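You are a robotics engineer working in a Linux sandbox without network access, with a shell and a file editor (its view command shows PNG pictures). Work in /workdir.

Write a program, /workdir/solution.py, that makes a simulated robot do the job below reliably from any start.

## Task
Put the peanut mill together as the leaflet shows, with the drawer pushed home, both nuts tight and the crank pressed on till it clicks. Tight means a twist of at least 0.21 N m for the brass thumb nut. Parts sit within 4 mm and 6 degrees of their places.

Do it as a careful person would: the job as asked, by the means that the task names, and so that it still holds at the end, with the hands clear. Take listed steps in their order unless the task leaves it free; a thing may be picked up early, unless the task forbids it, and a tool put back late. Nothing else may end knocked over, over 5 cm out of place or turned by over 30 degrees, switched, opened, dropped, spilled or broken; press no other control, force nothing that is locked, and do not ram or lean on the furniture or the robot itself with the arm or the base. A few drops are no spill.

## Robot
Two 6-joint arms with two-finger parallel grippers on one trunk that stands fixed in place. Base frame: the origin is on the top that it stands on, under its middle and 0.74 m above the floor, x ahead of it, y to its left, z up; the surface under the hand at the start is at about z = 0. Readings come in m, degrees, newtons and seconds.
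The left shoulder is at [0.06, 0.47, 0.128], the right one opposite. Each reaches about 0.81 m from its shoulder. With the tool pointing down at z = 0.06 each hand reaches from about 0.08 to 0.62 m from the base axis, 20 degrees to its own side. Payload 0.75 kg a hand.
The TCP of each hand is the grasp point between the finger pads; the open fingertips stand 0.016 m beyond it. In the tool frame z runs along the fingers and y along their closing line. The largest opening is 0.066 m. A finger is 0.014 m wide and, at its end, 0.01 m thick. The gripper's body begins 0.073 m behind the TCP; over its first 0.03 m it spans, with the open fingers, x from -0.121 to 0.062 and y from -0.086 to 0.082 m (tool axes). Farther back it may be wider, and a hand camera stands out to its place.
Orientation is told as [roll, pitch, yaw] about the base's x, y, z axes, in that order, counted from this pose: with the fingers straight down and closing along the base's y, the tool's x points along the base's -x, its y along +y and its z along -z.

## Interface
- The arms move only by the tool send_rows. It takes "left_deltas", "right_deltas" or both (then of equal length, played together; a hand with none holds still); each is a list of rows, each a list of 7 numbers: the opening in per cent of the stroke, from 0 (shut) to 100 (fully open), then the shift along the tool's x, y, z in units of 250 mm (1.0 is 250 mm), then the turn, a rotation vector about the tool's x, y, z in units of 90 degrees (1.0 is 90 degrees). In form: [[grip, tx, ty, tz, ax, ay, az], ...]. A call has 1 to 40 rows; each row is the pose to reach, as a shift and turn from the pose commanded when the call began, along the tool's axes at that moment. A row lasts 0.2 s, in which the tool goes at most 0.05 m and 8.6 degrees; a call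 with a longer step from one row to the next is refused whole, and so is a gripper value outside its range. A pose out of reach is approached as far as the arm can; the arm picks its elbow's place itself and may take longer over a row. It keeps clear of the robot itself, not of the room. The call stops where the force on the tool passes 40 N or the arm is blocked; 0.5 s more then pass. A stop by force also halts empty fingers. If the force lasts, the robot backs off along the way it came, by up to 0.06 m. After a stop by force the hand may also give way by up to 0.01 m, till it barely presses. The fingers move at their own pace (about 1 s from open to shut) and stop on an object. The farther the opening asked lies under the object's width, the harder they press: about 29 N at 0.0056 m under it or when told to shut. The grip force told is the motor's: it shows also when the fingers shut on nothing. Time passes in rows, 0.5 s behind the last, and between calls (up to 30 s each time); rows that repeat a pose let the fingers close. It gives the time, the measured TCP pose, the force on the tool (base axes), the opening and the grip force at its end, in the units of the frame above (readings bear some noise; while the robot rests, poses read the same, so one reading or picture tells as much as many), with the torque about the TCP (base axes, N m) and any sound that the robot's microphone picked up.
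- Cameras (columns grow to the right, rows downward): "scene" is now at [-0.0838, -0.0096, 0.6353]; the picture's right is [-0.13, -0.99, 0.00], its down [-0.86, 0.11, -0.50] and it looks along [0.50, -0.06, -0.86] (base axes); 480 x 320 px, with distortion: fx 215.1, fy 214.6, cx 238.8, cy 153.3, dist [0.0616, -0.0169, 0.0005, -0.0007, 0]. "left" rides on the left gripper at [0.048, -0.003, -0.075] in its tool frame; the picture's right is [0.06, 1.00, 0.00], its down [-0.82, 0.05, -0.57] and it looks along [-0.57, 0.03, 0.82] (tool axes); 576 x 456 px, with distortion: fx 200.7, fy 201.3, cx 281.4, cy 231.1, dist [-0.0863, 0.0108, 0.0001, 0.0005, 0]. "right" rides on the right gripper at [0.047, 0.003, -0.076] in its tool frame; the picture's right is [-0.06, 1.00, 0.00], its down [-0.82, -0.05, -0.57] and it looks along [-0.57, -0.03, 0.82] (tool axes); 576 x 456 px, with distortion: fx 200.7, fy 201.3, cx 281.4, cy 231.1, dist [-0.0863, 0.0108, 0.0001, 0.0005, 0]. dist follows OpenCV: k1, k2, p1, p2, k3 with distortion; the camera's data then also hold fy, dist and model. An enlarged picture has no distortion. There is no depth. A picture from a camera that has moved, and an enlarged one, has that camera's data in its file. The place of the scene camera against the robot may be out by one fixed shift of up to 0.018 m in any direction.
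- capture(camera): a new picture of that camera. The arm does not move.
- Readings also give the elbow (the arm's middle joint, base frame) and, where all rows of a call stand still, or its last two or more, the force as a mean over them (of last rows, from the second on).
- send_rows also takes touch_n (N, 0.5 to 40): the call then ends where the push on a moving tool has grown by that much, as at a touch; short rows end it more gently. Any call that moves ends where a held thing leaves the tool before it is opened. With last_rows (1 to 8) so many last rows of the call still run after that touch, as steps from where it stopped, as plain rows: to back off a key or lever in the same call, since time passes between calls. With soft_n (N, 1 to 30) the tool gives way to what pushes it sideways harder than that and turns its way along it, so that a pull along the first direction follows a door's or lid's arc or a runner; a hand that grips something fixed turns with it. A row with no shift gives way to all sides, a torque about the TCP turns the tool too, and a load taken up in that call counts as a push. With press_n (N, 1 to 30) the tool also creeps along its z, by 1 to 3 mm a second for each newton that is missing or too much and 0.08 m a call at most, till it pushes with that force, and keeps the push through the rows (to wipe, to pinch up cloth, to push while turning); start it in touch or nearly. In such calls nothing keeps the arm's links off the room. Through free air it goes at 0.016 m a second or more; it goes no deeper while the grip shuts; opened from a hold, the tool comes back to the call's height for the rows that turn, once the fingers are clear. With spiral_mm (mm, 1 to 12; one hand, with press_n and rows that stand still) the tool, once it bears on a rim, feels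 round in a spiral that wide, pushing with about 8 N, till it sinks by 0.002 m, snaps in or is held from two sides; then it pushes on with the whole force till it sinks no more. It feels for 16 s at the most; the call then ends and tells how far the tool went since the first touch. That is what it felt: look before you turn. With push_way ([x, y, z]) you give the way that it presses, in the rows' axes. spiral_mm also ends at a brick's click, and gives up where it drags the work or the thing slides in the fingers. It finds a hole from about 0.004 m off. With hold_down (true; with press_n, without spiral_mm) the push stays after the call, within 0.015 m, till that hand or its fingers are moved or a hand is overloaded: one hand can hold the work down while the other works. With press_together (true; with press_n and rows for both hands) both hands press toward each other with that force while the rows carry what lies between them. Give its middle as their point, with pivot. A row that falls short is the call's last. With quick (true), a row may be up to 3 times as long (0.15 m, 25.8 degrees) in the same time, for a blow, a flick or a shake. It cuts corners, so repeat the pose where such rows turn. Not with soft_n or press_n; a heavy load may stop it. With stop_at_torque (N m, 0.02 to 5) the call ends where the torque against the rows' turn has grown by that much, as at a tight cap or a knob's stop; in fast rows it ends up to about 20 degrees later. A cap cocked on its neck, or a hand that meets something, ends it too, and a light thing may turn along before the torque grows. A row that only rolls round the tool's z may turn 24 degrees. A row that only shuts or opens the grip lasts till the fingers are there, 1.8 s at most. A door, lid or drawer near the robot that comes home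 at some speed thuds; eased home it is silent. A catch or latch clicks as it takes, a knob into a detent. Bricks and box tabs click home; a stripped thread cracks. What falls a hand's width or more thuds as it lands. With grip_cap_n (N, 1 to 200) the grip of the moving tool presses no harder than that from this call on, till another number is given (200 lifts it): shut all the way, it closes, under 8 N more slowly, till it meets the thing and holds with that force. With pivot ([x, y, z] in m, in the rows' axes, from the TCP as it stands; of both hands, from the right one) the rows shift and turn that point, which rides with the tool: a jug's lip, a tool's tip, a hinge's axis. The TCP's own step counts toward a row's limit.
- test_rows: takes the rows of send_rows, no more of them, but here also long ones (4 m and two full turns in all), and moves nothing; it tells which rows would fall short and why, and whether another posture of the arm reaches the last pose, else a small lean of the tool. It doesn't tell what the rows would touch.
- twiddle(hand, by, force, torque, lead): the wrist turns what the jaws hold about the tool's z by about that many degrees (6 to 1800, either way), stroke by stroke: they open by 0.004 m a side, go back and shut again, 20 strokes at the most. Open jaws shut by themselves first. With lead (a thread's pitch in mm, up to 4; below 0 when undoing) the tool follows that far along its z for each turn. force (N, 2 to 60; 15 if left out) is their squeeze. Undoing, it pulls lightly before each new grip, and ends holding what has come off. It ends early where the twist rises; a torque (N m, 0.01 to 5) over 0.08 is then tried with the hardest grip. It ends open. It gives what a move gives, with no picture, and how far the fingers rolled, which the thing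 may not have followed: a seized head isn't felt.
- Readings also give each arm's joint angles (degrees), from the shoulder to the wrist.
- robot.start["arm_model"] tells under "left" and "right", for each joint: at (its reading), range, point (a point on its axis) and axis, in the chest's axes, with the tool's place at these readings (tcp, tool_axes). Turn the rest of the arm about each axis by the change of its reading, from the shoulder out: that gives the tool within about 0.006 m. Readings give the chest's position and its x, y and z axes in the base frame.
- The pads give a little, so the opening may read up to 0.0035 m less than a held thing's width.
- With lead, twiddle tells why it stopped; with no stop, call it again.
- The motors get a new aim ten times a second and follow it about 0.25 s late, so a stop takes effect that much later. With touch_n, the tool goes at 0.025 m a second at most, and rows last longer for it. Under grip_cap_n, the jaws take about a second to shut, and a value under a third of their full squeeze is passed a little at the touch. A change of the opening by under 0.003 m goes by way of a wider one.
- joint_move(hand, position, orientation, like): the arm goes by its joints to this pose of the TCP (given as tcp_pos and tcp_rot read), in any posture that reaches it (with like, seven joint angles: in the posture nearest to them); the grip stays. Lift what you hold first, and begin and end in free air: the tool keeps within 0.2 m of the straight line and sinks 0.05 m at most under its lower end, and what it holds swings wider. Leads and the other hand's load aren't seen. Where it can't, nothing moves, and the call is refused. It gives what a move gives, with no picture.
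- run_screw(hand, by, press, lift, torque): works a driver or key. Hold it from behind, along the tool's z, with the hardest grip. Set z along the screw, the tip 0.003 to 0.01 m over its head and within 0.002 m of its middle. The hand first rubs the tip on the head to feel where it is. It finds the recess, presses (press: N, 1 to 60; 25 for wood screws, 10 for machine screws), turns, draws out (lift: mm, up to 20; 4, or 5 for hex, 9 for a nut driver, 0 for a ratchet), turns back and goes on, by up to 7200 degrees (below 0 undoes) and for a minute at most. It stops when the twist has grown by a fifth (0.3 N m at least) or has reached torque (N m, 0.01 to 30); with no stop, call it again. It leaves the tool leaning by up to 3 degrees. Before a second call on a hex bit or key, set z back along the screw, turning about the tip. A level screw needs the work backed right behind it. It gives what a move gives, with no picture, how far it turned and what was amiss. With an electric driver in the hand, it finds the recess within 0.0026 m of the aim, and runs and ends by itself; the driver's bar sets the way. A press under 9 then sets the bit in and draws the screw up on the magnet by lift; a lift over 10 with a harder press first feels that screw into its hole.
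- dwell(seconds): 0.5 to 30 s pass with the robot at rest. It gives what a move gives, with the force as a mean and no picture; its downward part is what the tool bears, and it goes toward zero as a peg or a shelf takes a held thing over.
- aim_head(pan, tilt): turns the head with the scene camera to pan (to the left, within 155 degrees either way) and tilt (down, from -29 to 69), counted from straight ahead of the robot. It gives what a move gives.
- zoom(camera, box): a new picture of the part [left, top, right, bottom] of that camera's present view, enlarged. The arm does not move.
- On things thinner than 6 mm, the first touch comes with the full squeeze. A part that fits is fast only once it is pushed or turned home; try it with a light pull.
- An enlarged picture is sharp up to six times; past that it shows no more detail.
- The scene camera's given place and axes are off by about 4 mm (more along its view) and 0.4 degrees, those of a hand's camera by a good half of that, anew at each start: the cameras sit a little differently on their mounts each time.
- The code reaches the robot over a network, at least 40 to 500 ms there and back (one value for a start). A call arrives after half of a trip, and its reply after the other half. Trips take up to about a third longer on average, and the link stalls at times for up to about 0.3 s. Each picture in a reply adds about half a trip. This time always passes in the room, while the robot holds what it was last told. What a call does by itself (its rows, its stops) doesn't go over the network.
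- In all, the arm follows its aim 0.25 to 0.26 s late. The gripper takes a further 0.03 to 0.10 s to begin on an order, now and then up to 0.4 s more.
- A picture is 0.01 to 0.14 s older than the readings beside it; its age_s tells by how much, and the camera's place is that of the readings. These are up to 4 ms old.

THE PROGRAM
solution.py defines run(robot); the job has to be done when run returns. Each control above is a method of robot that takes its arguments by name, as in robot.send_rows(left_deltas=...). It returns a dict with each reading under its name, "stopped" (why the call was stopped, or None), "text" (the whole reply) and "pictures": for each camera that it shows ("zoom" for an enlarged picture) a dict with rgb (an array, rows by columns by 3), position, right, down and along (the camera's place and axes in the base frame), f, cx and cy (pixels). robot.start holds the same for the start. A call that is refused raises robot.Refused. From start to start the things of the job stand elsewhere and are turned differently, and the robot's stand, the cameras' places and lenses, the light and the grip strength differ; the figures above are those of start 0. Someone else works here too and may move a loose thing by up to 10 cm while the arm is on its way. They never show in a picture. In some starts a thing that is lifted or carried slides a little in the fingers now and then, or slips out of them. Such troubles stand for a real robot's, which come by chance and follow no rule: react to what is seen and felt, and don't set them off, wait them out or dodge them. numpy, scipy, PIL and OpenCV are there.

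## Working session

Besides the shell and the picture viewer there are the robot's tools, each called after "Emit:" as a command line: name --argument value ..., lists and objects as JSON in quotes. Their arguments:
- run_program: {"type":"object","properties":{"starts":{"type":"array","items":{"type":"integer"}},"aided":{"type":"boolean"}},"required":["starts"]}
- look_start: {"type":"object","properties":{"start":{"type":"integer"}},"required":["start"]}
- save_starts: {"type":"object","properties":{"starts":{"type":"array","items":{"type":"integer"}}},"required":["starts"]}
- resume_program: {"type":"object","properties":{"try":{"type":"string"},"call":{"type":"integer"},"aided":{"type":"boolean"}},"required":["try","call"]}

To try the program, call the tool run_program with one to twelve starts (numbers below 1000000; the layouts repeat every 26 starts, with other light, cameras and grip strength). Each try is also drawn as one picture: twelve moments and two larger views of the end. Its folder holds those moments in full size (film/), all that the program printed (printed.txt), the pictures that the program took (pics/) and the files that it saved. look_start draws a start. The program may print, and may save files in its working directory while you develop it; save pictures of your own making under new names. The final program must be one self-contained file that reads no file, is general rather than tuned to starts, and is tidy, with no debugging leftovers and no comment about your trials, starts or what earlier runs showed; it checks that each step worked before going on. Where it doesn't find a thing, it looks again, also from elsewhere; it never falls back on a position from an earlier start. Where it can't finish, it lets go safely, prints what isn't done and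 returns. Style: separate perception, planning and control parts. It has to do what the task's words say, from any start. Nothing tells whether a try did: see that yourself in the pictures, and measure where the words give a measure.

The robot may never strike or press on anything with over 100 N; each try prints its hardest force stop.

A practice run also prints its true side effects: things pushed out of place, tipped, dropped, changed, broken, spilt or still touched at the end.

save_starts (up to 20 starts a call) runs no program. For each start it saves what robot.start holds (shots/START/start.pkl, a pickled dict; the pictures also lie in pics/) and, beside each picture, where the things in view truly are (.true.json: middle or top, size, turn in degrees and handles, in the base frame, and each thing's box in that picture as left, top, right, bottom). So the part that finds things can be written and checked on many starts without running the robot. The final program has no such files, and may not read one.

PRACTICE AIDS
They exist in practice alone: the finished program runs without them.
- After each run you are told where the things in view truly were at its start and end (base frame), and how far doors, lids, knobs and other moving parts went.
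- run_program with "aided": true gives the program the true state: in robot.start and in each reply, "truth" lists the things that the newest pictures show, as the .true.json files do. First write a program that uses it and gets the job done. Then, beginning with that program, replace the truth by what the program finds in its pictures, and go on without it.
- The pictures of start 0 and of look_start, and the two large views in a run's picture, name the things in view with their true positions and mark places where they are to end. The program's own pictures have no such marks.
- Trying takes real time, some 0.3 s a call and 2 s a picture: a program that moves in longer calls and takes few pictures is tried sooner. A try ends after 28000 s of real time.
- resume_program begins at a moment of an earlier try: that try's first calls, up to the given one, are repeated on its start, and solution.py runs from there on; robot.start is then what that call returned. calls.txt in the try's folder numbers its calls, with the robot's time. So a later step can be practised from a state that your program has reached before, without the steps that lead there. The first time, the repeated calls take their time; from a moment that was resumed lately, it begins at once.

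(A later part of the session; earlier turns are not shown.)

```bash
cd /workdir && wc -l dev/*.py && cat dev/build.py && cat dev/job.py
```

```text
   181 dev/arm.py
    36 dev/base0.py
   100 dev/belief.py
    13 dev/build.py
    42 dev/bundle.py
    27 dev/cal_body.py
    34 dev/cal_dr.py
    47 dev/cal_fing.py
    42 dev/cal_parts.py
    43 dev/calib.py
   112 dev/devtail.py
    56 dev/dv.py
   252 dev/edges.py
    76 dev/geo.py
    20 dev/head.py
   348 dev/job.py
    62 dev/kin.py
    30 dev/link.py
    43 dev/mat.py
    35 dev/off.py
    87 dev/parts.py
   118 dev/plan.py
    75 dev/search.py
    87 dev/shapes.py
    82 dev/sight.py
   138 dev/solids.py
    15 dev/t_search.py
  2201 total
"""build.py [final | dev] [trial file] [checkpoint file]"""
import sys,base64,os
sys.argv[2:]=[a if a=='-' else os.path.abspath(a) for a in sys.argv[2:]]; os.chdir('/workdir/dev')
mods='head geo mat solids shapes edges search belief sight kin plan parts link arm job'.split()
src='\n\n'.join(open(m+'.py').read().rstrip('\n')+'\n' for m in mods)
if sys.argv[1]=='dev':
    DEV=dict(trace='survey calibrate pick release fit_drawer push_drawer_home stack check_seated fit_nut hand_over press_crank refind screw recover put_down fit_crank'.split(),
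             marks='calibrate fit_drawer push_drawer_home stack fit_nut hand_over fit_crank screw recover'.split(),dq=os.environ.get('DQ'))
    if len(sys.argv)>2 and sys.argv[2]!='-': src+='\n\n'+open(sys.argv[2]).read()
    if len(sys.argv)>3: DEV['state']=base64.b64encode(open(sys.argv[3],'rb').read()).decode()
    src+='\nDEV=%r\n'%DEV+open('devtail.py').read()
open('/workdir/solution.py','w').write(src)
compile(src,'solution.py','exec'); print('built',len(src.split('\n')),'lines')
# ----------------------------------------------------------------------------
# The job
# ----------------------------------------------------------------------------
NUDGED = spread((8, 8, 1), 1.0, 8)
SLIPPED = spread(4, 5, 5)
TRIES = 4
STROKE, MOST_STROKES = 90.0, 45
THREAD_START, PITCH, TIGHT = 108 * MM, 1.25 * MM, 0.26
ROCKED = spread(0.7, 1, 1)
SEEN_FROM_ABOVE = ("drawer", "hopper", "cover", "crank")
REST = {"left": Pose((0.30, 0.40, 0.24), tool_axes(-15)), "right": Pose((0.30, -0.36, 0.24), tool_axes(25))}


class Job:
    def __init__(self, robot):
        self.link = Link(robot)
        self.belief = self.link.belief
        self.sight = Sight(self.link)
        self.planner = Planner(self.sight)
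        self.arms = {hand: Arm(self.link, hand) for hand in HANDS}
        self.grasp = None

    # Looking ----------------------------------------------------------------
    def survey(self):
        views = {side: self.sight.survey(area) for side, area in TABLE_HALVES.items()}
        for name, side in (("body", "left"), ("cover", "right"), ("ring", "right"), ("crank", "right"),
                           ("hopper", "right"), ("drawer", "left"), ("near nut", "left"), ("far nut", "left"),
                           ("spindle", "right")):
            sides = sorted(TABLE_HALVES, key=lambda other: other != side)
            if not any(self.sight.find(views[half], name, TABLE_HALVES[half]) for half in sides):
                raise Trouble(f"the {name} is not to be seen")

    def calibrate(self, hand):
        """Show the mill and the fingers to the hand's camera."""
        mill = self.belief.pose("body")
        azimuth = bearing(self.link.chains[hand].shoulder, mill.p)
        back = about(EZ, azimuth) @ vec(-0.06, 0, 0.19)
        self.travel(hand, Pose(mill.p + back, tool_axes(azimuth, 5)))
        tips = self.belief.pose(hand)([(0, y, z) for y in (-0.045, 0.045) for z in (0, 0.02)])
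        view = self.sight.picture(hand, np.r_[self.sight.thing("body").cloud(0.05), tips], 15 * MM)
        if not (self.sight.measure(view, hand) and self.sight.measure(view, "body", NUDGED)):
            raise Trouble("the mill is not where it was")

    def look_at(self, hand, name, slack=NUDGED):
        view = self.sight.picture(hand, self.sight.thing(name).cloud(0.02), 14 * MM)
        return self.sight.measure(view, name, slack)

    def look_at_work(self, hand, name):
        """Measure the held part against the mill, from the hand and, where it shows, from above."""
        seat, seen = SEATS[name], set()
        target = seat.place.p * vec(1, 1, 0)
        around = self.belief.pose("body")([target + vec(x, y, 73) * MM for x in (-50, 50) for y in (-50, 50)])
        points = np.r_[self.sight.thing(name).cloud(0.02), around]
        for camera in (hand, "scene") if name in SEEN_FROM_ABOVE else (hand,):
            if camera == "scene":
                points = np.r_[points, self.sight.thing("body").cloud(0.05)]
            view = self.sight.picture(camera, points, 8 * MM)
            for part, slack in (("body", NUDGED), *((guide, ROCKED) for guide in seat.guides), (name, SLIPPED)):
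                if self.belief.knows(part) and self.sight.measure(view, part, slack):
                    seen.add(part)
        if name not in seen or len(seen) < 2:
            raise Trouble(f"the mill or the {name} is not to be seen")

    # Moving -----------------------------------------------------------------
    def travel(self, hand, goal, load=None):
        self.arms[hand].follow(self.planner.route(hand, goal, load))
        self.arms[hand].glide(goal, speed=0.07)

    def rest(self, hand):
        if np.linalg.norm(self.arms[hand].pose.p - REST[hand].p) > 0.05:
            self.travel(hand, REST[hand])

    def holding(self, hand, name):
        """The tool's pose in the frame of the part that it holds."""
        return self.belief.pose(name).inv() * self.belief.pose(hand)

    def pick(self, hand, name, later_cost=lambda grasp: 0.0):
        arm = self.arms[hand]
        part = self.belief.pose(name)
        grasp = self.planner.best_grasp(hand, name, part, later_cost)[1]
        arm.opening = grasp.opening
        self.travel(hand, backed_off(part * grasp.tool, grasp.standoff))
        if not self.look_at(hand, name):
            raise Trouble(f"the {name} is not where it was")
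        arm.settle(backed_off(self.belief.pose(name) * grasp.tool, 0.6 * grasp.standoff), 3 * MM)
        if not self.look_at(hand, name):
            raise Trouble(f"the {name} is not where it was")
        arm.settle(self.belief.pose(name) * grasp.tool, speed=0.03)
        arm.set_opening(0.0)
        if not -4.5 * MM < arm.gap - grasp.width < 4 * MM:
            raise Trouble(f"the {name} is not in the fingers")
        self.belief.put(name, self.belief.pose(name), spread(1.5, 2, 2), hand)
        self.grasp = grasp
        arm.glide(arm.pose.shifted(30 * MM * EZ))

    def release(self, hand, name, onto=None):
        arm, grasp = self.arms[hand], self.grasp
        self.belief.put(name, self.belief.pose(name), spread(1.5, 1.5, 2), onto)
        arm.set_opening(min(grasp.opening, grasp.width + 16 * MM))
        arm.glide(backed_off(arm.pose, grasp.standoff), speed=0.05)

    def push_to(self, hand, goal, way):
        """Move to a pose that may be blocked. Returns how far the tool stays short of it along `way`."""
        arm = self.arms[hand]
        arm.glide(goal, speed=0.015, touching=True)
        return (goal.p - arm.pose.p) @ way

    # The steps --------------------------------------------------------------
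    def fit_drawer(self, name):
        hand, arm = "left", self.arms["left"]
        mill = self.belief.pose("body")
        swing = min((0, -8, 8, -14, 14, -20, 20), key=lambda s: abs(s) / 8 + sum(max(0.0, 9 - 1000 * np.min(np.linalg.norm(
            Thing(DRAWER[-1:], mill * drawer_entry(d, s)).cloud(4 * MM)[:, None] - self.planner.fixtures, axis=2)))
            for d in drawer_depths(s)))
        entries = [drawer_entry(depth, swing) for depth in drawer_depths(swing)]
        obstacles = self.planner.obstacles(hand, name, "body")
        if self.belief.parent[name] != hand:
            self.pick(hand, name, lambda g: self.planner.cost(hand, [mill * entries[0] * g.tool], g.width, obstacles))

        def tool(entry, lift=0.0):
            return (self.belief.pose("body") * entry).shifted(lift * EZ) * self.holding(hand, name)

        self.travel(hand, tool(entries[0], 20 * MM), name)
        self.look_at_work(hand, name)
        arm.settle(tool(entries[0]))
        self.look_at_work(hand, name)
        arm.settle(tool(entries[0]))
        for entry in entries[1:]:
            if self.push_to(hand, tool(entry), mill.R[:, 0]) > 4 * MM:
                raise Trouble("the drawer catches")
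        self.push_to(hand, tool(entries[-1], -3 * MM), -EZ)
        self.release(hand, name, "body")
        self.push_drawer_home()

    def push_drawer_home(self):
        hand, arm = "left", self.arms["left"]
        if not self.look_at(hand, "drawer"):
            raise Trouble("the drawer is not to be seen")
        mill = self.belief.pose("body")
        out = SEATS["drawer"].place.p[0] - (mill.inv() * self.belief.pose("drawer")).p[0]
        obstacles = self.planner.obstacles(hand, "drawer")

        def behind_knob(azimuth, distance):
            return mill * pinching((-56.1 - 32.1 - 7 - distance / MM, 0, 38), tool_axes(azimuth))

        azimuth = min(range(-45, 46, 15), key=lambda a: abs(a) / 60 + self.planner.cost(
            hand, [behind_knob(a, out + 10 * MM), behind_knob(a, 0)], 0.0, obstacles))
        arm.opening = 0.0
        self.travel(hand, behind_knob(azimuth, out + 12 * MM))
        arm.settle(behind_knob(azimuth, out + 8 * MM), 2 * MM)
        for distance in (out / 2, 6 * MM, 0, -3 * MM, -6 * MM, -9 * MM):
            if self.push_to(hand, behind_knob(azimuth, distance), mill.R[:, 0]) > 2.5 * MM and distance < 1 * MM:
                break
        arm.glide(behind_knob(azimuth, 15 * MM))
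        arm.opening = FULL_GAP
        arm.glide(behind_knob(azimuth, 15 * MM).shifted(60 * MM * EZ), speed=0.08)
        self.check_seated(hand, "drawer")

    def check_seated(self, hand, name):
        """Look whether the part sits in its place."""
        seat = self.belief.pose("body") * SEATS[name].place
        turned = seat if SHAPES[name].period == 360 else Pose(seat.p, self.belief.pose(name).R)
        self.belief.put(name, turned, spread(1.2, 1.5, 2), "body")
        view = self.sight.picture(hand, self.sight.thing(name).cloud(0.02), 30 * MM)
        self.sight.measure(view, "body")
        if not (self.sight.measure(view, name, SLIPPED) and self.is_seated(name)):
            raise Trouble(f"the {name} does not sit in its place")

    def in_mill(self, name):
        return self.belief.pose("body").inv() * self.belief.pose(name)

    def height(self, name):
        return self.in_mill(name).p[2]

    def is_seated(self, name):
        pose, period = self.in_mill(name), SHAPES[name].period
        return (np.linalg.norm(pose.p - SEATS[name].place.p) < 3.2 * MM and pose.lean < 4
                and (not period or abs(wrap(pose.yaw, period)) < 4))

    def aiming(self, hand, name, azimuth):
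        """A function for the tool's pose that has the held part upright over its seat, at a given height."""
        seat = SEATS[name]

        def tool(height, aside=(0, 0)):
            middle = self.in_mill("spindle")(EZ * 0.11) if "spindle" in seat.guides else seat.place.p
            place = self.belief.pose("body") * Pose(np.r_[middle[:2] + aside, height])
            return tool_for(place, self.holding(hand, name), azimuth)

        return tool

    def lower(self, hand, name, tool, depth, enough=3.5 * MM):
        """Lower the held part to that height. Where it catches, look again and feel around for the way."""
        arm = self.arms[hand]
        for radius in vec(0, 1.3, 2.0, 2.0, 2.8, 0) * MM:
            if radius:
                level = self.height(name) - 3 * MM
                circle = [radius * vec(np.cos(a), np.sin(a)) for a in np.linspace(0, 2 * np.pi, 9)]
                arm.glide(*[tool(level, aside) for aside in ((0, 0), *circle, (0, 0))], speed=0.01, touching=True)
            while self.height(name) > depth + enough:
                aim = max(depth, self.height(name) - 12 * MM)
                arm.glide(tool(self.height(name) - 1 * MM), tool(aim), speed=0.02, touching=True)
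                if aim == depth or self.height(name) > aim + 3.5 * MM:
                    break
            self.look_at_work(hand, name)
            if self.height(name) < depth + enough:
                return
        raise Trouble(f"the {name} does not find its way")

    def line_up(self, hand, name, tool, entry):
        """Bring the held part to just above the height at which it has to find its way."""
        arm = self.arms[hand]
        if self.height(name) > entry + 30 * MM:
            arm.glide(tool(entry + 20 * MM), speed=0.05)
        arm.glide(tool(min(self.height(name), entry + 16 * MM)), tool(entry + 5 * MM), speed=0.03)
        self.look_at_work(hand, name)

    def bring(self, hand, name, azimuth=None):
        """Take a part and hold it over its seat. Returns the function that aims it."""
        seat, mill = SEATS[name], self.belief.pose("body")
        if azimuth is None and not SHAPES[name].period:
            azimuth = bearing(self.arms[hand].chain.shoulder, mill(seat.place.p))
        if self.belief.parent[name] != hand:
            self.pick(hand, name, lambda g: 0.0 if azimuth is not None else sum(self.planner.strain(
                hand, (mill * seat.place).shifted(EZ * lift) * g.tool) for lift in (0, 0.23 - seat.place.p[2])))
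        tool = self.aiming(hand, name, azimuth)
        self.travel(hand, tool(seat.entries[0] + 18 * MM), name)
        self.look_at_work(hand, name)
        return tool

    def stack(self, name, hand="right"):
        """Take a part and lower it onto the mill."""
        seat, tool = SEATS[name], self.bring(hand, name)
        for entry in seat.entries:
            if name == "hopper" and entry > 0.19:
                continue
            if self.height(name) > entry + 7 * MM:
                self.line_up(hand, name, tool, entry)
            if entry > seat.place.p[2] + 10 * MM:
                self.lower(hand, name, tool, entry - 6 * MM)
        self.lower(hand, name, tool, seat.place.p[2] - 1.5 * MM)
        self.release(hand, name, "body")
        self.check_seated(hand, name)

    def hand_over(self, name, giver, taker):
        """Put a part down where the other hand reaches it."""
        view = self.sight.survey(SHARED_AREA)
        spot, azimuth = self.planner.meeting_place(name, giver, taker, view)
        self.pick(giver, name)
        self.put_down(giver, name, spot, azimuth)
        self.rest(giver)

    def put_down(self, hand, name, spot, azimuth):
        arm = self.arms[hand]

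        def tool(lift):
            return tool_for(spot.shifted(lift * EZ), self.holding(hand, name), azimuth)

        self.travel(hand, tool(14 * MM), name)
        self.look_at(hand, name, SLIPPED)
        for lift in vec(2, -2, -5, -8) * MM:
            if self.push_to(hand, tool(lift), -EZ) > 1.5 * MM and lift < 0:
                break
        self.release(hand, name)

    def fit_nut(self, name):
        side = np.sign(SEATS[name].place.p[1])
        hand, other = HANDS if side > 0 else HANDS[::-1]
        if self.belief.parent[name] is None and not self.planner.reaches(hand, name):
            self.rest(hand)
            self.hand_over(name, other, hand)
        self.rest(other)
        inward = self.belief.pose("body").yaw - 90 * side
        tool = self.bring(hand, name, inward + STROKE / 2)
        self.line_up(hand, name, tool, SEATS[name].entries[0])
        self.lower(hand, name, tool, THREAD_START - 2.5 * MM, enough=3.6 * MM)
        self.screw(hand, name, side)
        self.release(hand, name, "body")
        self.check_seated(hand, name)

    def screw(self, hand, name, side):
        """Run the nut down in strokes that keep the fingers off the hopper, and prove that it is tight."""
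        arm, seat, twists = self.arms[hand], SEATS[name].place, []
        loose, light, hard = (self.grasp.width + extra * MM for extra in (7.5, -3, -7))

        def tool():
            height = max(seat.p[2], THREAD_START - PITCH * (len(twists) + 1) * STROKE / 360)
            return self.belief.pose("body") * Pose(np.r_[seat.p[:2], height]) * nut_grasp(-90 * side).tool

        def back():
            return -wrap(bearing(tool().R[:, 0], (0, 0)) + STROKE / 2 - bearing(arm.pose.R[:, 0], (0, 0)))

        arm.roll(tool().shifted(-1.5 * MM * EZ), (STROKE, hard))
        self.belief.put(name, self.belief.pose("body") * seat, spread((0.5, 0.5, 4), 1, 2), "body")
        while len(twists) < MOST_STROKES:
            twists.append(arm.roll(tool(), (back(), loose), (STROKE, light)))
            if arm.gap < light + 0.5 * MM and arm.squeeze < 4:
                raise Trouble(f"the {name} has left its stud")
            if len(twists) > 3 and twists[-1] > np.percentile(twists, 30) + 0.09:
                arm.roll(tool(), (back(), loose), (STROKE, hard))
                arm.roll(tool(), (back(), loose), (1, hard))
                if arm.twist_until(TIGHT, STROKE - 5):
                    arm.roll(tool(), (back() + STROKE / 2, loose))
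                    return
        raise Trouble(f"the {name} does not get tight")

    def fit_crank(self, name, hand="right"):
        arm, seat, tool = self.arms[hand], SEATS[name], self.bring(hand, name)
        self.line_up(hand, name, tool, seat.entries[0])
        self.lower(hand, name, tool, seat.entries[0] - 6 * MM)
        return tool

    # The whole job ----------------------------------------------------------
    def refind(self, name):
        views = {side: self.sight.survey(area) for side, area in TABLE_HALVES.items()}
        first = "left" if self.belief.pose(name).p[1] > 0 else "right"
        for half in sorted(TABLE_HALVES, key=lambda other: other != first):
            if self.sight.find(views[half], name, TABLE_HALVES[half]):
                return
        raise Trouble(f"the {name} is not to be seen")

    def recover(self, name):
        """Get the hands clear after a step has failed, and find out where the part is."""
        hand = self.belief.parent[name]
        if hand in HANDS:
            arm = self.arms[hand]
            if arm.gap > self.grasp.width - 3 * MM:
                arm.glide(arm.pose.shifted(25 * MM * EZ))
                return
            self.belief.put(name, self.belief.pose(name), NUDGED)
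        for hand, arm in self.arms.items():
            if np.linalg.norm(arm.pose.p - REST[hand].p) > 0.05:
                arm.set_opening(max(arm.opening, arm.gap + 10 * MM))
                arm.glide(backed_off(arm.pose, 30 * MM))
                self.rest(hand)
        self.refind(name)

    def attempt(self, step, name):
        for _ in range(TRIES - 1):
            try:
                return step(name)
            except Trouble:
                self.recover(name)
        return step(name)


def run(robot):
    job = Job(robot)
    job.survey()
```

```bash
cd /workdir && cat dev/arm.py dev/link.py dev/parts.py dev/devtail.py
```

```text
# ----------------------------------------------------------------------------
# Control: moving an arm
# ----------------------------------------------------------------------------
FULL_GAP = 66 * MM
TREMOR = np.radians(0.16)
ROLL_STEP = 23.0


def dead_band(chain, q):
    """How far a command has to lead each joint before it moves; the shoulder's grows with the load on it."""
    points = chain.links(q)[1]
    return np.radians([0.31, 0.05 + 1.5 * np.linalg.norm((points[4] - points[1])[:2]), 0.45, 0.18, 0.18, 0.23])


class Friction:
    """Learns each soft joint's sag and the size of its dead band from moves in free air (a Kalman filter)."""

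    def __init__(self):
        self.sag, self.scale = np.zeros(6), np.ones(6)
        self.P = np.array([np.diag([np.radians(0.4), 0.2]) ** 2] * 6)

    def loosen(self, sag, scale=0.0):
        self.P[:, 0, 0] += np.radians(sag) ** 2
        self.P[:, 1, 1] += scale ** 2

    def learn(self, lead, sense, band):
        """Take in by how much the command leads the joints at the end of a move."""
        surprise = lead - self.sag - sense * band * self.scale
        H, noise = np.c_[np.ones(6), sense * band], (TREMOR + band * (1 - np.abs(sense))) ** 2
        if np.any(surprise ** 2 > 16 * (np.einsum("ja,jab,jb->j", H, self.P, H) + noise)):
            self.loosen(np.degrees(surprise))
        PH = np.einsum("jab,jb->ja", self.P, H)
        gain = PH / (np.sum(H * PH, 1) + noise)[:, None]
        self.scale = np.clip(self.scale + gain[:, 1] * surprise, 0.5, 1.8)
        self.sag = self.sag + gain[:, 0] * surprise
        self.P -= gain[:, :, None] * PH[:, None, :]


class Arm:
    """One arm. Poses given to it are true ones: it allows for the joints' offsets and for their friction."""

    def __init__(self, link, hand):
        self.link, self.hand = link, hand
        self.belief, self.chain = link.belief, link.chains[hand]
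        self.friction, self.sense = Friction(), np.zeros(6)
        self.aim, self.aim_known = self.angles.copy(), True
        self.opening = FULL_GAP

    @property
    def angles(self):
        return self.belief.angles[self.hand]

    @property
    def true_angles(self):
        return self.angles + self.belief.joint_error(self.hand)

    @property
    def pose(self):
        return self.belief.pose(self.hand)

    @property
    def gap(self):
        return self.link.gap(self.hand)

    @property
    def squeeze(self):
        return self.link.readings[self.hand + "_grip_force"]

    def send(self, poses, openings=None, **options):
        """Send rows, given as poses relative to the commanded pose."""
        grips = np.clip(100 * np.array(openings or [self.opening] * len(poses)) / FULL_GAP, 0, 100)
        rows = [np.r_[grip, pose.p / 0.25, rotvec_of(pose.R) / (np.pi / 2)].tolist() for grip, pose in zip(grips, poses)]
        return self.link.call("send_rows", **{self.hand + "_deltas": rows}, **options)

    def set_opening(self, opening):
        self.opening = opening
        self.friction.loosen(0.15)
        return self.send([Pose()] * 2)

    def lead(self, q):
        return self.friction.sag + self.sense * self.friction.scale * dead_band(self.chain, q)

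    def forget_aim(self, stopped):
        """After a call in which the robot has changed the command; a stop sets it to the measured pose."""
        self.friction.loosen(0.3)
        self.aim, self.aim_known = self.angles + (0 if stopped else self.lead(self.angles)), bool(stopped)

    def check(self, reply):
        if reply["stopped"]:
            self.forget_aim(stopped=True)
            raise Trouble(f"the {self.hand} arm was stopped: {reply['stopped']}")

    def follow(self, path, touching=False, **options):
        """Go through the true joint angles of the path."""
        targets = np.array(path) - self.belief.joint_error(self.hand)
        before, commands = self.angles.copy(), []
        for previous, target in zip([before, *targets], targets):
            self.sense = np.clip(self.sense + (target - previous) / (0.4 * TREMOR), -1, 1)
            commands.append(target + self.lead(target))
        commands = self._subdivided(commands) + commands[-1:]
        for first in range(0, len(commands), 40):
            part, origin = commands[first:first + 40], self.chain.forward(self.aim).inv()
            reply = self.send([origin * self.chain.forward(q) for q in part], **options)
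            self.aim = part[-1]
            self.check(reply)
        moved = np.linalg.norm(self.angles - before)
        self.friction.loosen(0.9 * moved, 0.06 * moved)
        if not touching and self.aim_known:
            self.friction.learn(self.aim - self.angles, self.sense, dead_band(self.chain, self.angles))
        elif not touching:
            self.aim, self.aim_known = self.angles + self.lead(self.angles), True
        return reply

    def _subdivided(self, commands):
        """The commands with more put between them where a step would be too long for one row."""
        result = []
        for a, b in zip([self.aim, *commands], commands):
            step = self.chain.forward(b).minus(self.chain.forward(a))
            pieces = int(max(np.linalg.norm(step[:3]) / 0.042, np.linalg.norm(step[3:]) / 0.13)) + 1
            result += list(np.linspace(a, b, pieces + 1)[1:])
        return result

    def glide(self, *goals, speed=0.04, touching=False):
        """Move the tool in straight lines through the goals, at about that many metres a second."""
        path = [self.true_angles]
        for goal in goals:
            path += straight_path(self.chain, path[-1], goal, speed)
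        return self.follow(path[1:], touching)

    def miss(self, goal, point=(0, 0, 0)):
        """How far a point of the tool is from its place (m), a turn counting by its effect at 40 mm."""
        pose = self.pose
        return np.hypot(np.linalg.norm(pose(point) - goal(point)), 0.04 * np.linalg.norm(goal.minus(pose)[3:]))

    def settle(self, goal, tolerance=1.6 * MM, speed=0.04):
        """Move to a pose in free air and correct it a few times."""
        for _ in range(3):
            if self.miss(goal) > tolerance:
                self.glide(goal, speed=speed)

    def press(self, way, force, seconds=1.0, **options):
        """Let the tool creep along `way` (base axes) until it pushes with that force."""
        push_way = [float(v) for v in self.chain.forward(self.aim).R.T @ way]
        rows = [Pose()] * int(np.clip(seconds / ROW_TIME, 2, 40))
        reply = self.send(rows, press_n=force, push_way=push_way, **options)
        self.forget_aim(reply["stopped"])
        return reply

    def roll(self, pose, *steps):
        """Aim at the pose and roll the wrist by each (degrees, opening) of the steps, the fingers moving first.

        Rolling shakes the other joints' friction loose, so their commands get no lead. Returns the twist
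        (N m) that the wrist exerts at the end.
        """
        q = self.chain.inverse(pose, self.true_angles)
        if q is None:
            raise Trouble("a pose is out of reach")
        self.sense = np.zeros(6)
        start = np.r_[(q - self.belief.joint_error(self.hand) + self.lead(q))[:5], self.aim[5]]
        shift = self.chain.forward(self.aim).inv() * self.chain.forward(start)
        rows, openings, turned = [Pose()], [steps[0][1]], 0.0
        for degrees, self.opening in steps:
            angles = np.linspace(turned, turned + degrees, int(np.ceil(abs(degrees) / ROLL_STEP)) + 1)
            rows += [shift * Pose(R=about(EZ, angle)) for angle in (*angles, angles[-1])]
            openings += [self.opening] * (len(angles) + 1)
            turned = angles[-1]
        reply = self.send(rows, openings)
        way = np.sign(self.chain.links(start)[2][5] @ self.chain.forward(start).R[:, 2])
        self.aim = start + np.eye(6)[5] * way * np.radians(turned)
        self.check(reply)
        lead = self.aim - self.angles
        self.friction.loosen(0.1)
        self.friction.learn(np.r_[lead[:5], self.friction.sag[5]], self.sense, dead_band(self.chain, q))
        return -np.array(reply[self.hand + "_wrist_torque"]) @ self.pose.R[:, 2]

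    def twist_until(self, torque, degrees):
        """Roll the wrist until it meets that torque, by so many degrees at most. Returns whether it met it."""
        angles = np.linspace(0, degrees, int(degrees / 8) + 2)
        reply = self.send([Pose(R=about(EZ, angle)) for angle in angles], stop_at_torque=torque)
        self.forget_aim(reply["stopped"])
        return "torque" in (reply["stopped"] or "")
# ----------------------------------------------------------------------------
# Control: the link to the robot
# ----------------------------------------------------------------------------
class Link:
    """Makes the robot's calls and passes the newest joint readings on to the belief."""

    def __init__(self, robot):
        self.robot, self.readings = robot, robot.start
        self.chains = {hand: Chain(robot.start, hand) for hand in HANDS}
        self.belief = Belief(self.chains, {hand: self._angles(hand) for hand in HANDS})

    def _angles(self, hand):
        """The joint readings, refined by the finer reading of the tool's pose."""
        rough = np.radians(self.readings[hand + "_joint angles"])[Chain.MOVING]
        fine = self.chains[hand].inverse(read_pose(self.readings, hand), rough)
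        return rough if fine is None or np.abs(fine - rough).max() > 0.05 else fine

    def call(self, name, **arguments):
        try:
            reply = getattr(self.robot, name)(**arguments)
        except self.robot.Refused as refusal:
            raise Trouble(f"the robot refused a call: {refusal}") from refusal
        if "clock" in reply:
            self.readings = reply
            for hand in HANDS:
                self.belief.read_joints(hand, self._angles(hand))
        return reply

    def gap(self, hand):
        return self.readings[hand + "_finger_gap"]
# ----------------------------------------------------------------------------
# Planning: how each part is held and where it goes
# ----------------------------------------------------------------------------
@dataclass
class Grasp:
    """A hand's pose in the part's frame, the opening to come with, and how wide the part is there."""
    tool: Pose
    opening: float
    width: float
    standoff: float
    penalty: float = 0.0


@dataclass
class Seat:
    """A part's place in the mill's frame, and the heights at which it has to find its way as it comes down."""
    place: Pose
    entries: tuple
    guides: tuple


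def seat_at(place, entries=(), guides=()):
    return Seat(Pose(vec(*place) * MM), tuple(vec(*entries) * MM), guides)


SEATS = {"drawer": seat_at((-56.1, 0, 14)),
         "ring": seat_at((0, 0, 74), [81.1]),
         "spindle": seat_at((0, 0, 76), [125.2], ["ring"]),
         "hopper": seat_at((0, 0, 96), [194, 110]),
         "near nut": seat_at((0, STUD_Y, 100.3), [110], ["hopper"]),
         "far nut": seat_at((0, -STUD_Y, 100.3), [110], ["hopper"]),
         "cover": seat_at((0, 0, 145), [194, 178], ["hopper", "spindle"]),
         "crank": seat_at((0, 0, 178), [194], ["cover", "spindle"])}


def pinching(point, axes, pinch=PINCH):
    """The tool's pose that has the middle of its pads at the point (mm)."""
    return Pose(vec(*point) * MM - axes @ pinch, axes)


def grasps_for(name):
    """The ways to take a part that stands upright."""
    circle = range(0, 360, 15)
    if name == "drawer":
        return [Grasp(pinching((22, side * 38.3, 30), tool_axes(0)), 30 * MM, 3.4 * MM, 50 * MM, 0.3 * (side < 0))
                for side in (1, -1)]
    if name == "ring":
        return [Grasp(pinching((0, 0, 19), tool_axes(turn, 25)), FULL_GAP, 56 * MM, 45 * MM) for turn in circle]
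    if name == "spindle":
        return [Grasp(pinching((0, 0, 58), tool_axes(turn, 30)), 50 * MM, 18 * MM, 55 * MM) for turn in circle]
    if name == "hopper":
        return [Grasp(pinching(about(EZ, turn) @ vec(-41, 0, 44), tool_axes(turn, 16, -90)), 28 * MM, 4 * MM,
                      50 * MM) for turn in circle]
    if name == "cover":
        return [Grasp(pinching((0, 0, 21.5), tool_axes(turn, 30)), 56 * MM, 30 * MM, 45 * MM) for turn in circle]
    if name == "crank":
        return [Grasp(pinching((0, 0, 13), tool_axes(90, 20)), 50 * MM, 25.8 * MM, 45 * MM)]
    return [nut_grasp(turn) for turn in circle]


def nut_grasp(turn):
    return Grasp(pinching((0, 0, 15), tool_axes(turn), PINCH * EZ), 48 * MM, 27.6 * MM, 45 * MM)


def backed_off(tool, distance):
    return tool.shifted(-distance * tool.R[:, 2])


def tool_for(place, tool_in_part, azimuth=None):
    """The tool's pose that puts the part at the place; a round part is turned so as to give the azimuth."""
    tool = place * tool_in_part
    if azimuth is None:
        return tool
    turn = about(place.R[:, 2], azimuth - bearing(tool.R[:, 0], (0, 0)))
    return Pose(place.p + turn @ (tool.p - place.p), turn @ tool.R)


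def drawer_entry(depth, swing):
    """The drawer's pose in the mill's frame with its back `depth` (mm) inside; it comes in askew by `swing`."""
    turn = swing * np.clip((25 - depth) / 25, 0, 1)
    inside = max(0.0, depth + 40 * abs(np.sin(np.radians(turn))))
    back = vec(-56.1 + depth, inside * np.tan(np.radians(turn)) / 2, 16.5) * MM
    return upright(back, turn) * Pose(vec(-97, 0, 0) * MM)


def drawer_depths(swing):
    return [-10 - 40 * abs(np.sin(np.radians(swing))), 0, 12, 25, 50]


# ============================ DEV ONLY ============================
import pickle as _pk, time as _time, traceback as _tb, base64 as _b64, zlib as _zl
np.set_printoptions(suppress=True, precision=2, linewidth=200)
class _D: calls=0; pics=0; job=None; log=open('log.txt','w'); views=[]; cur=None; truth=None
def _say(*a):
    print('[%d %.0fs]'%(_D.calls,_D.job.link.readings['clock'] if _D.job else 0),*a,file=_D.log,flush=True)
def _wrap(cls,name):
    def deco(f):
        orig=getattr(cls,name); setattr(cls,name,lambda self,*a,**k:f(orig,self,*a,**k))
    return deco
def _p6(P): return '%s %s'%((P.p*1000).round(1),np.degrees(rotvec_of(P.R)).round(1))
def _s6(s): return '%s %s'%((s[:3]*1000).round(1),np.degrees(s[3:]).round(1))
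@_wrap(Link,'call')
def _(orig,self,name,**k):
    _D.calls+=1; r=orig(self,name,**k)
    if r.get('truth'): _D.truth=r['truth']
    extra=[l for l in r['text'].split('\n') if not l.startswith(('clock','left_','right_','chest','head pan','left joints','right joints'))]
    if name not in('zoom','capture') and (extra or r['stopped']): _say('   ',name,{a:b for a,b in k.items() if 'deltas' not in a and a!='push_way'},' / '.join(extra)[:500], '' if r['stopped'] is None or r['stopped'] in r['text'] else r['stopped'])
    return r
def _held(self): return [_p6(self.belief.pose('body').inv()*self.belief.pose(n)) for n,p in self.belief.parent.items() if p==self.hand and n in SHAPES]
@_wrap(Arm,'follow')
def _(orig,self,path,touching=False,**k):
    goal=self.chain.forward(path[-1]); d=np.linalg.norm(goal.p-self.pose.p)*1000
    try: return orig(self,path,touching,**k)
    finally:
        R=self.link.readings
        _say('  move',self.hand[0],'T' if touching else ' ','%5.1f'%d,'to',(goal.p*1000).round(0),'err',_s6(self.pose.minus(goal)),'F',np.array(R[self.hand+'_force']).round(0),'gap %.1f'%(self.gap*1000),*_held(self),
             *(('dq',np.degrees(self.true_angles-path[-1]).round(2),self.friction.scale.round(2),np.degrees(self.friction.sag).round(1)) if DEV.get('dq') else ()))
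@_wrap(Arm,'set_opening')
def _(orig,self,o):
    r=orig(self,o); _say('  grip',self.hand[0],'%.0f'%(o*1000),'gap %.1f'%(self.gap*1000),'force',r[self.hand+'_grip_force']); return r
@_wrap(Arm,'press')
def _(orig,self,way,force,*a,**k):
    P=self.pose; t=self.link.readings['clock']; r=orig(self,way,force,*a,**k)
    _say('  press',self.hand[0],force,k,'moved',_s6(self.pose.minus(P)),'F',np.array(r[self.hand+'_force']).round(0),'%.1fs'%(r['clock']-t),*[(n,_p6(self.belief.pose('body').inv()*self.belief.pose(n))) for n,p in self.belief.parent.items() if p==self.hand and n in SHAPES]); return r
@_wrap(Arm,'roll')
def _(orig,self,*a,**k):
    t=self.link.readings['clock']; tw=orig(self,*a,**k); r=self.link.readings
    _say('  roll',self.hand[0],[round(x[0]) for x in a[1:]],'twist %.2f'%tw,'pinch',_p6(self.belief.pose('body').inv()*self.pose*Pose(PINCH*EZ,TOOL_DOWN)),'F',np.array(r[self.hand+'_force']).round(0),'gap %.1f'%(self.gap*1000),r[self.hand+'_grip_force'],'%.1fs'%(r['clock']-t)); return tw
def _flush():
    if _D.cur is not None: cv2.imwrite('v%03d.jpg'%_D.cur[2],_D.cur[1]); _D.cur=None
@_wrap(Sight,'picture')
def _(orig,self,*a,**k):
    _flush(); v=orig(self,*a,**k); v.number=_D.calls
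    _D.views.append((_D.calls,v.camera,_pk.dumps(_state(_D.job))))
    return v
_hunt=hunt_pose; _last=[]
def hunt_pose(*a,**k):
    f=_hunt(*a,**k); _last.append(f); return f
@_wrap(Sight,'measure')
def _(orig,self,view,name,slack=None):
    before=self.belief.pose(view.camera).inv()*self.belief.pose(name); _last.clear(); t=_time.time()
    ok=orig(self,view,name,slack)
    cam=self.belief.pose(view.camera); view.pose=cam; now=self.belief.pose(name); step=now.minus(cam*before)
    rel='' if name in HANDS or name=='body' or not self.belief.knows('body') else 'in mill '+_p6(self.belief.pose('body').inv()*now)
    _say(' see',view.camera[:5],name,'OK' if ok else 'FAIL',' '.join('%.2f/%d'%(f.support,f.count) for f in _last),'moved',_s6(step),rel,'f%.0f %.1fs'%(view.f[0],_time.time()-t))
    if _D.cur is None or _D.cur[0] is not view:
        _flush(); _D.cur=[view,cv2.resize(view.rgb[:,:,::-1].copy(),None,fx=1.5,fy=1.5,interpolation=cv2.INTER_CUBIC),view.number]
    th=Thing(fingertips(self.link.gap(name)),now) if name in HANDS else self.thing(name)
    o=Outline(view,th,self.things(name))
    if len(o):
        for p in (o.in_picture(now)[0]+.5)*1.5-.5: cv2.circle(_D.cur[1],(int(p[0]*16),int(p[1]*16)),14,((255,255,0) if name=='body' else (0,255,0)) if ok else (0,0,255),-1,cv2.LINE_AA,4)
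    return ok
def _state(job):
    b=job.belief
    return dict(x=b.x,P=b.P,slots=b.slots,nominal={k:(v.p,v.R) for k,v in b.nominal.items()},parent=b.parent,angles=b.angles,
                arms={h:(a.aim,a.opening,a.sense,vars(a.friction)) for h,a in job.arms.items()},gaps={h:job.link.gap(h) for h in HANDS},calls=_D.calls,
                extra={k:v for k,v in vars(job).items() if k not in('link','belief','sight','planner','arms','grasp')},
                grasp=job.grasp and {**vars(job.grasp),'tool':(job.grasp.tool.p,job.grasp.tool.R)})
def _restore(job,s):
    b=job.belief; b.x,b.P,b.slots,b.parent,b.angles=s['x'],s['P'],s['slots'],s['parent'],s['angles']; b.nominal={k:Pose(*v) for k,v in s['nominal'].items()}
    for h,v in s['arms'].items():
        a=job.arms[h]; a.aim,a.opening=v[:2]
        if len(v)>2: a.sense=v[2]; vars(a.friction).update(v[3] if 'scale' in v[3] else {})
    if s.get('grasp'): job.grasp=Grasp(**{**s['grasp'],'tool':Pose(*s['grasp']['tool'])})
    _D.calls=s['calls']; vars(job).update(s['extra'])
def checkpoint(label):
    st={k:v for k,v in _D.start.items() if k!='truth'}; st['pictures']={c:{**p,'rgb':np.zeros_like(p['rgb'])} for c,p in st['pictures'].items()}
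    open('ck%d.bin'%_D.calls,'wb').write(_zl.compress(_pk.dumps((st,_state(_D.job))))); _say('=== checkpoint',_D.calls,label,'offsets',*[np.degrees(_D.job.belief.joint_error(h)).round(1) for h in HANDS])
def truth(*names):
    names=[" nut" if n=="nut" else n for n in names]
    for t in _D.truth or []:
        if any(n in t['name'] for n in names): _say('   truth',{k:v for k,v in t.items() if k not in('box','size')})
@_wrap(Job,'__init__')
def _(orig,self,robot):
    if DEV.get('state'):
        st,s=_pk.loads(_zl.decompress(_b64.b64decode(DEV['state']))); now=robot.start; robot.start=st; _D.start=st
        orig(self,robot); _D.job=self; _restore(self,s)
        if 'clock' in now: self.link.readings=now
        else: self.link.readings=robot.dwell(seconds=0.5); _D.calls+=1
    else:
        _D.start=robot.start; orig(self,robot); _D.job=self
for _n in DEV.get('trace',()):
    def _mk(n):
        @_wrap(Job,n)
        def _(orig,self,*a,**k):
            if n in DEV.get('marks',()): checkpoint('%s %s'%(n,[x for x in a if isinstance(x,str)]))
            else: _say('---',n,[x for x in a if isinstance(x,str)])
            try: return orig(self,*a,**k)
            except Trouble as e: _say('!!! trouble in',n,':',e); raise
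    if hasattr(Job,_n): _mk(_n)
_run=globals().get('trial',run)
def run(robot):
    t=_time.time()
    try: _run(robot)
    except Exception as e: _say(repr(e) if isinstance(e,Trouble) else _tb.format_exc()); print(_tb.format_exc()[-200:])
    finally:
        _flush()
        if _D.job: checkpoint('end')
        _pk.dump(_D.views,open('views.pkl','wb')); _say('real time %.0f'%(_time.time()-t))
```

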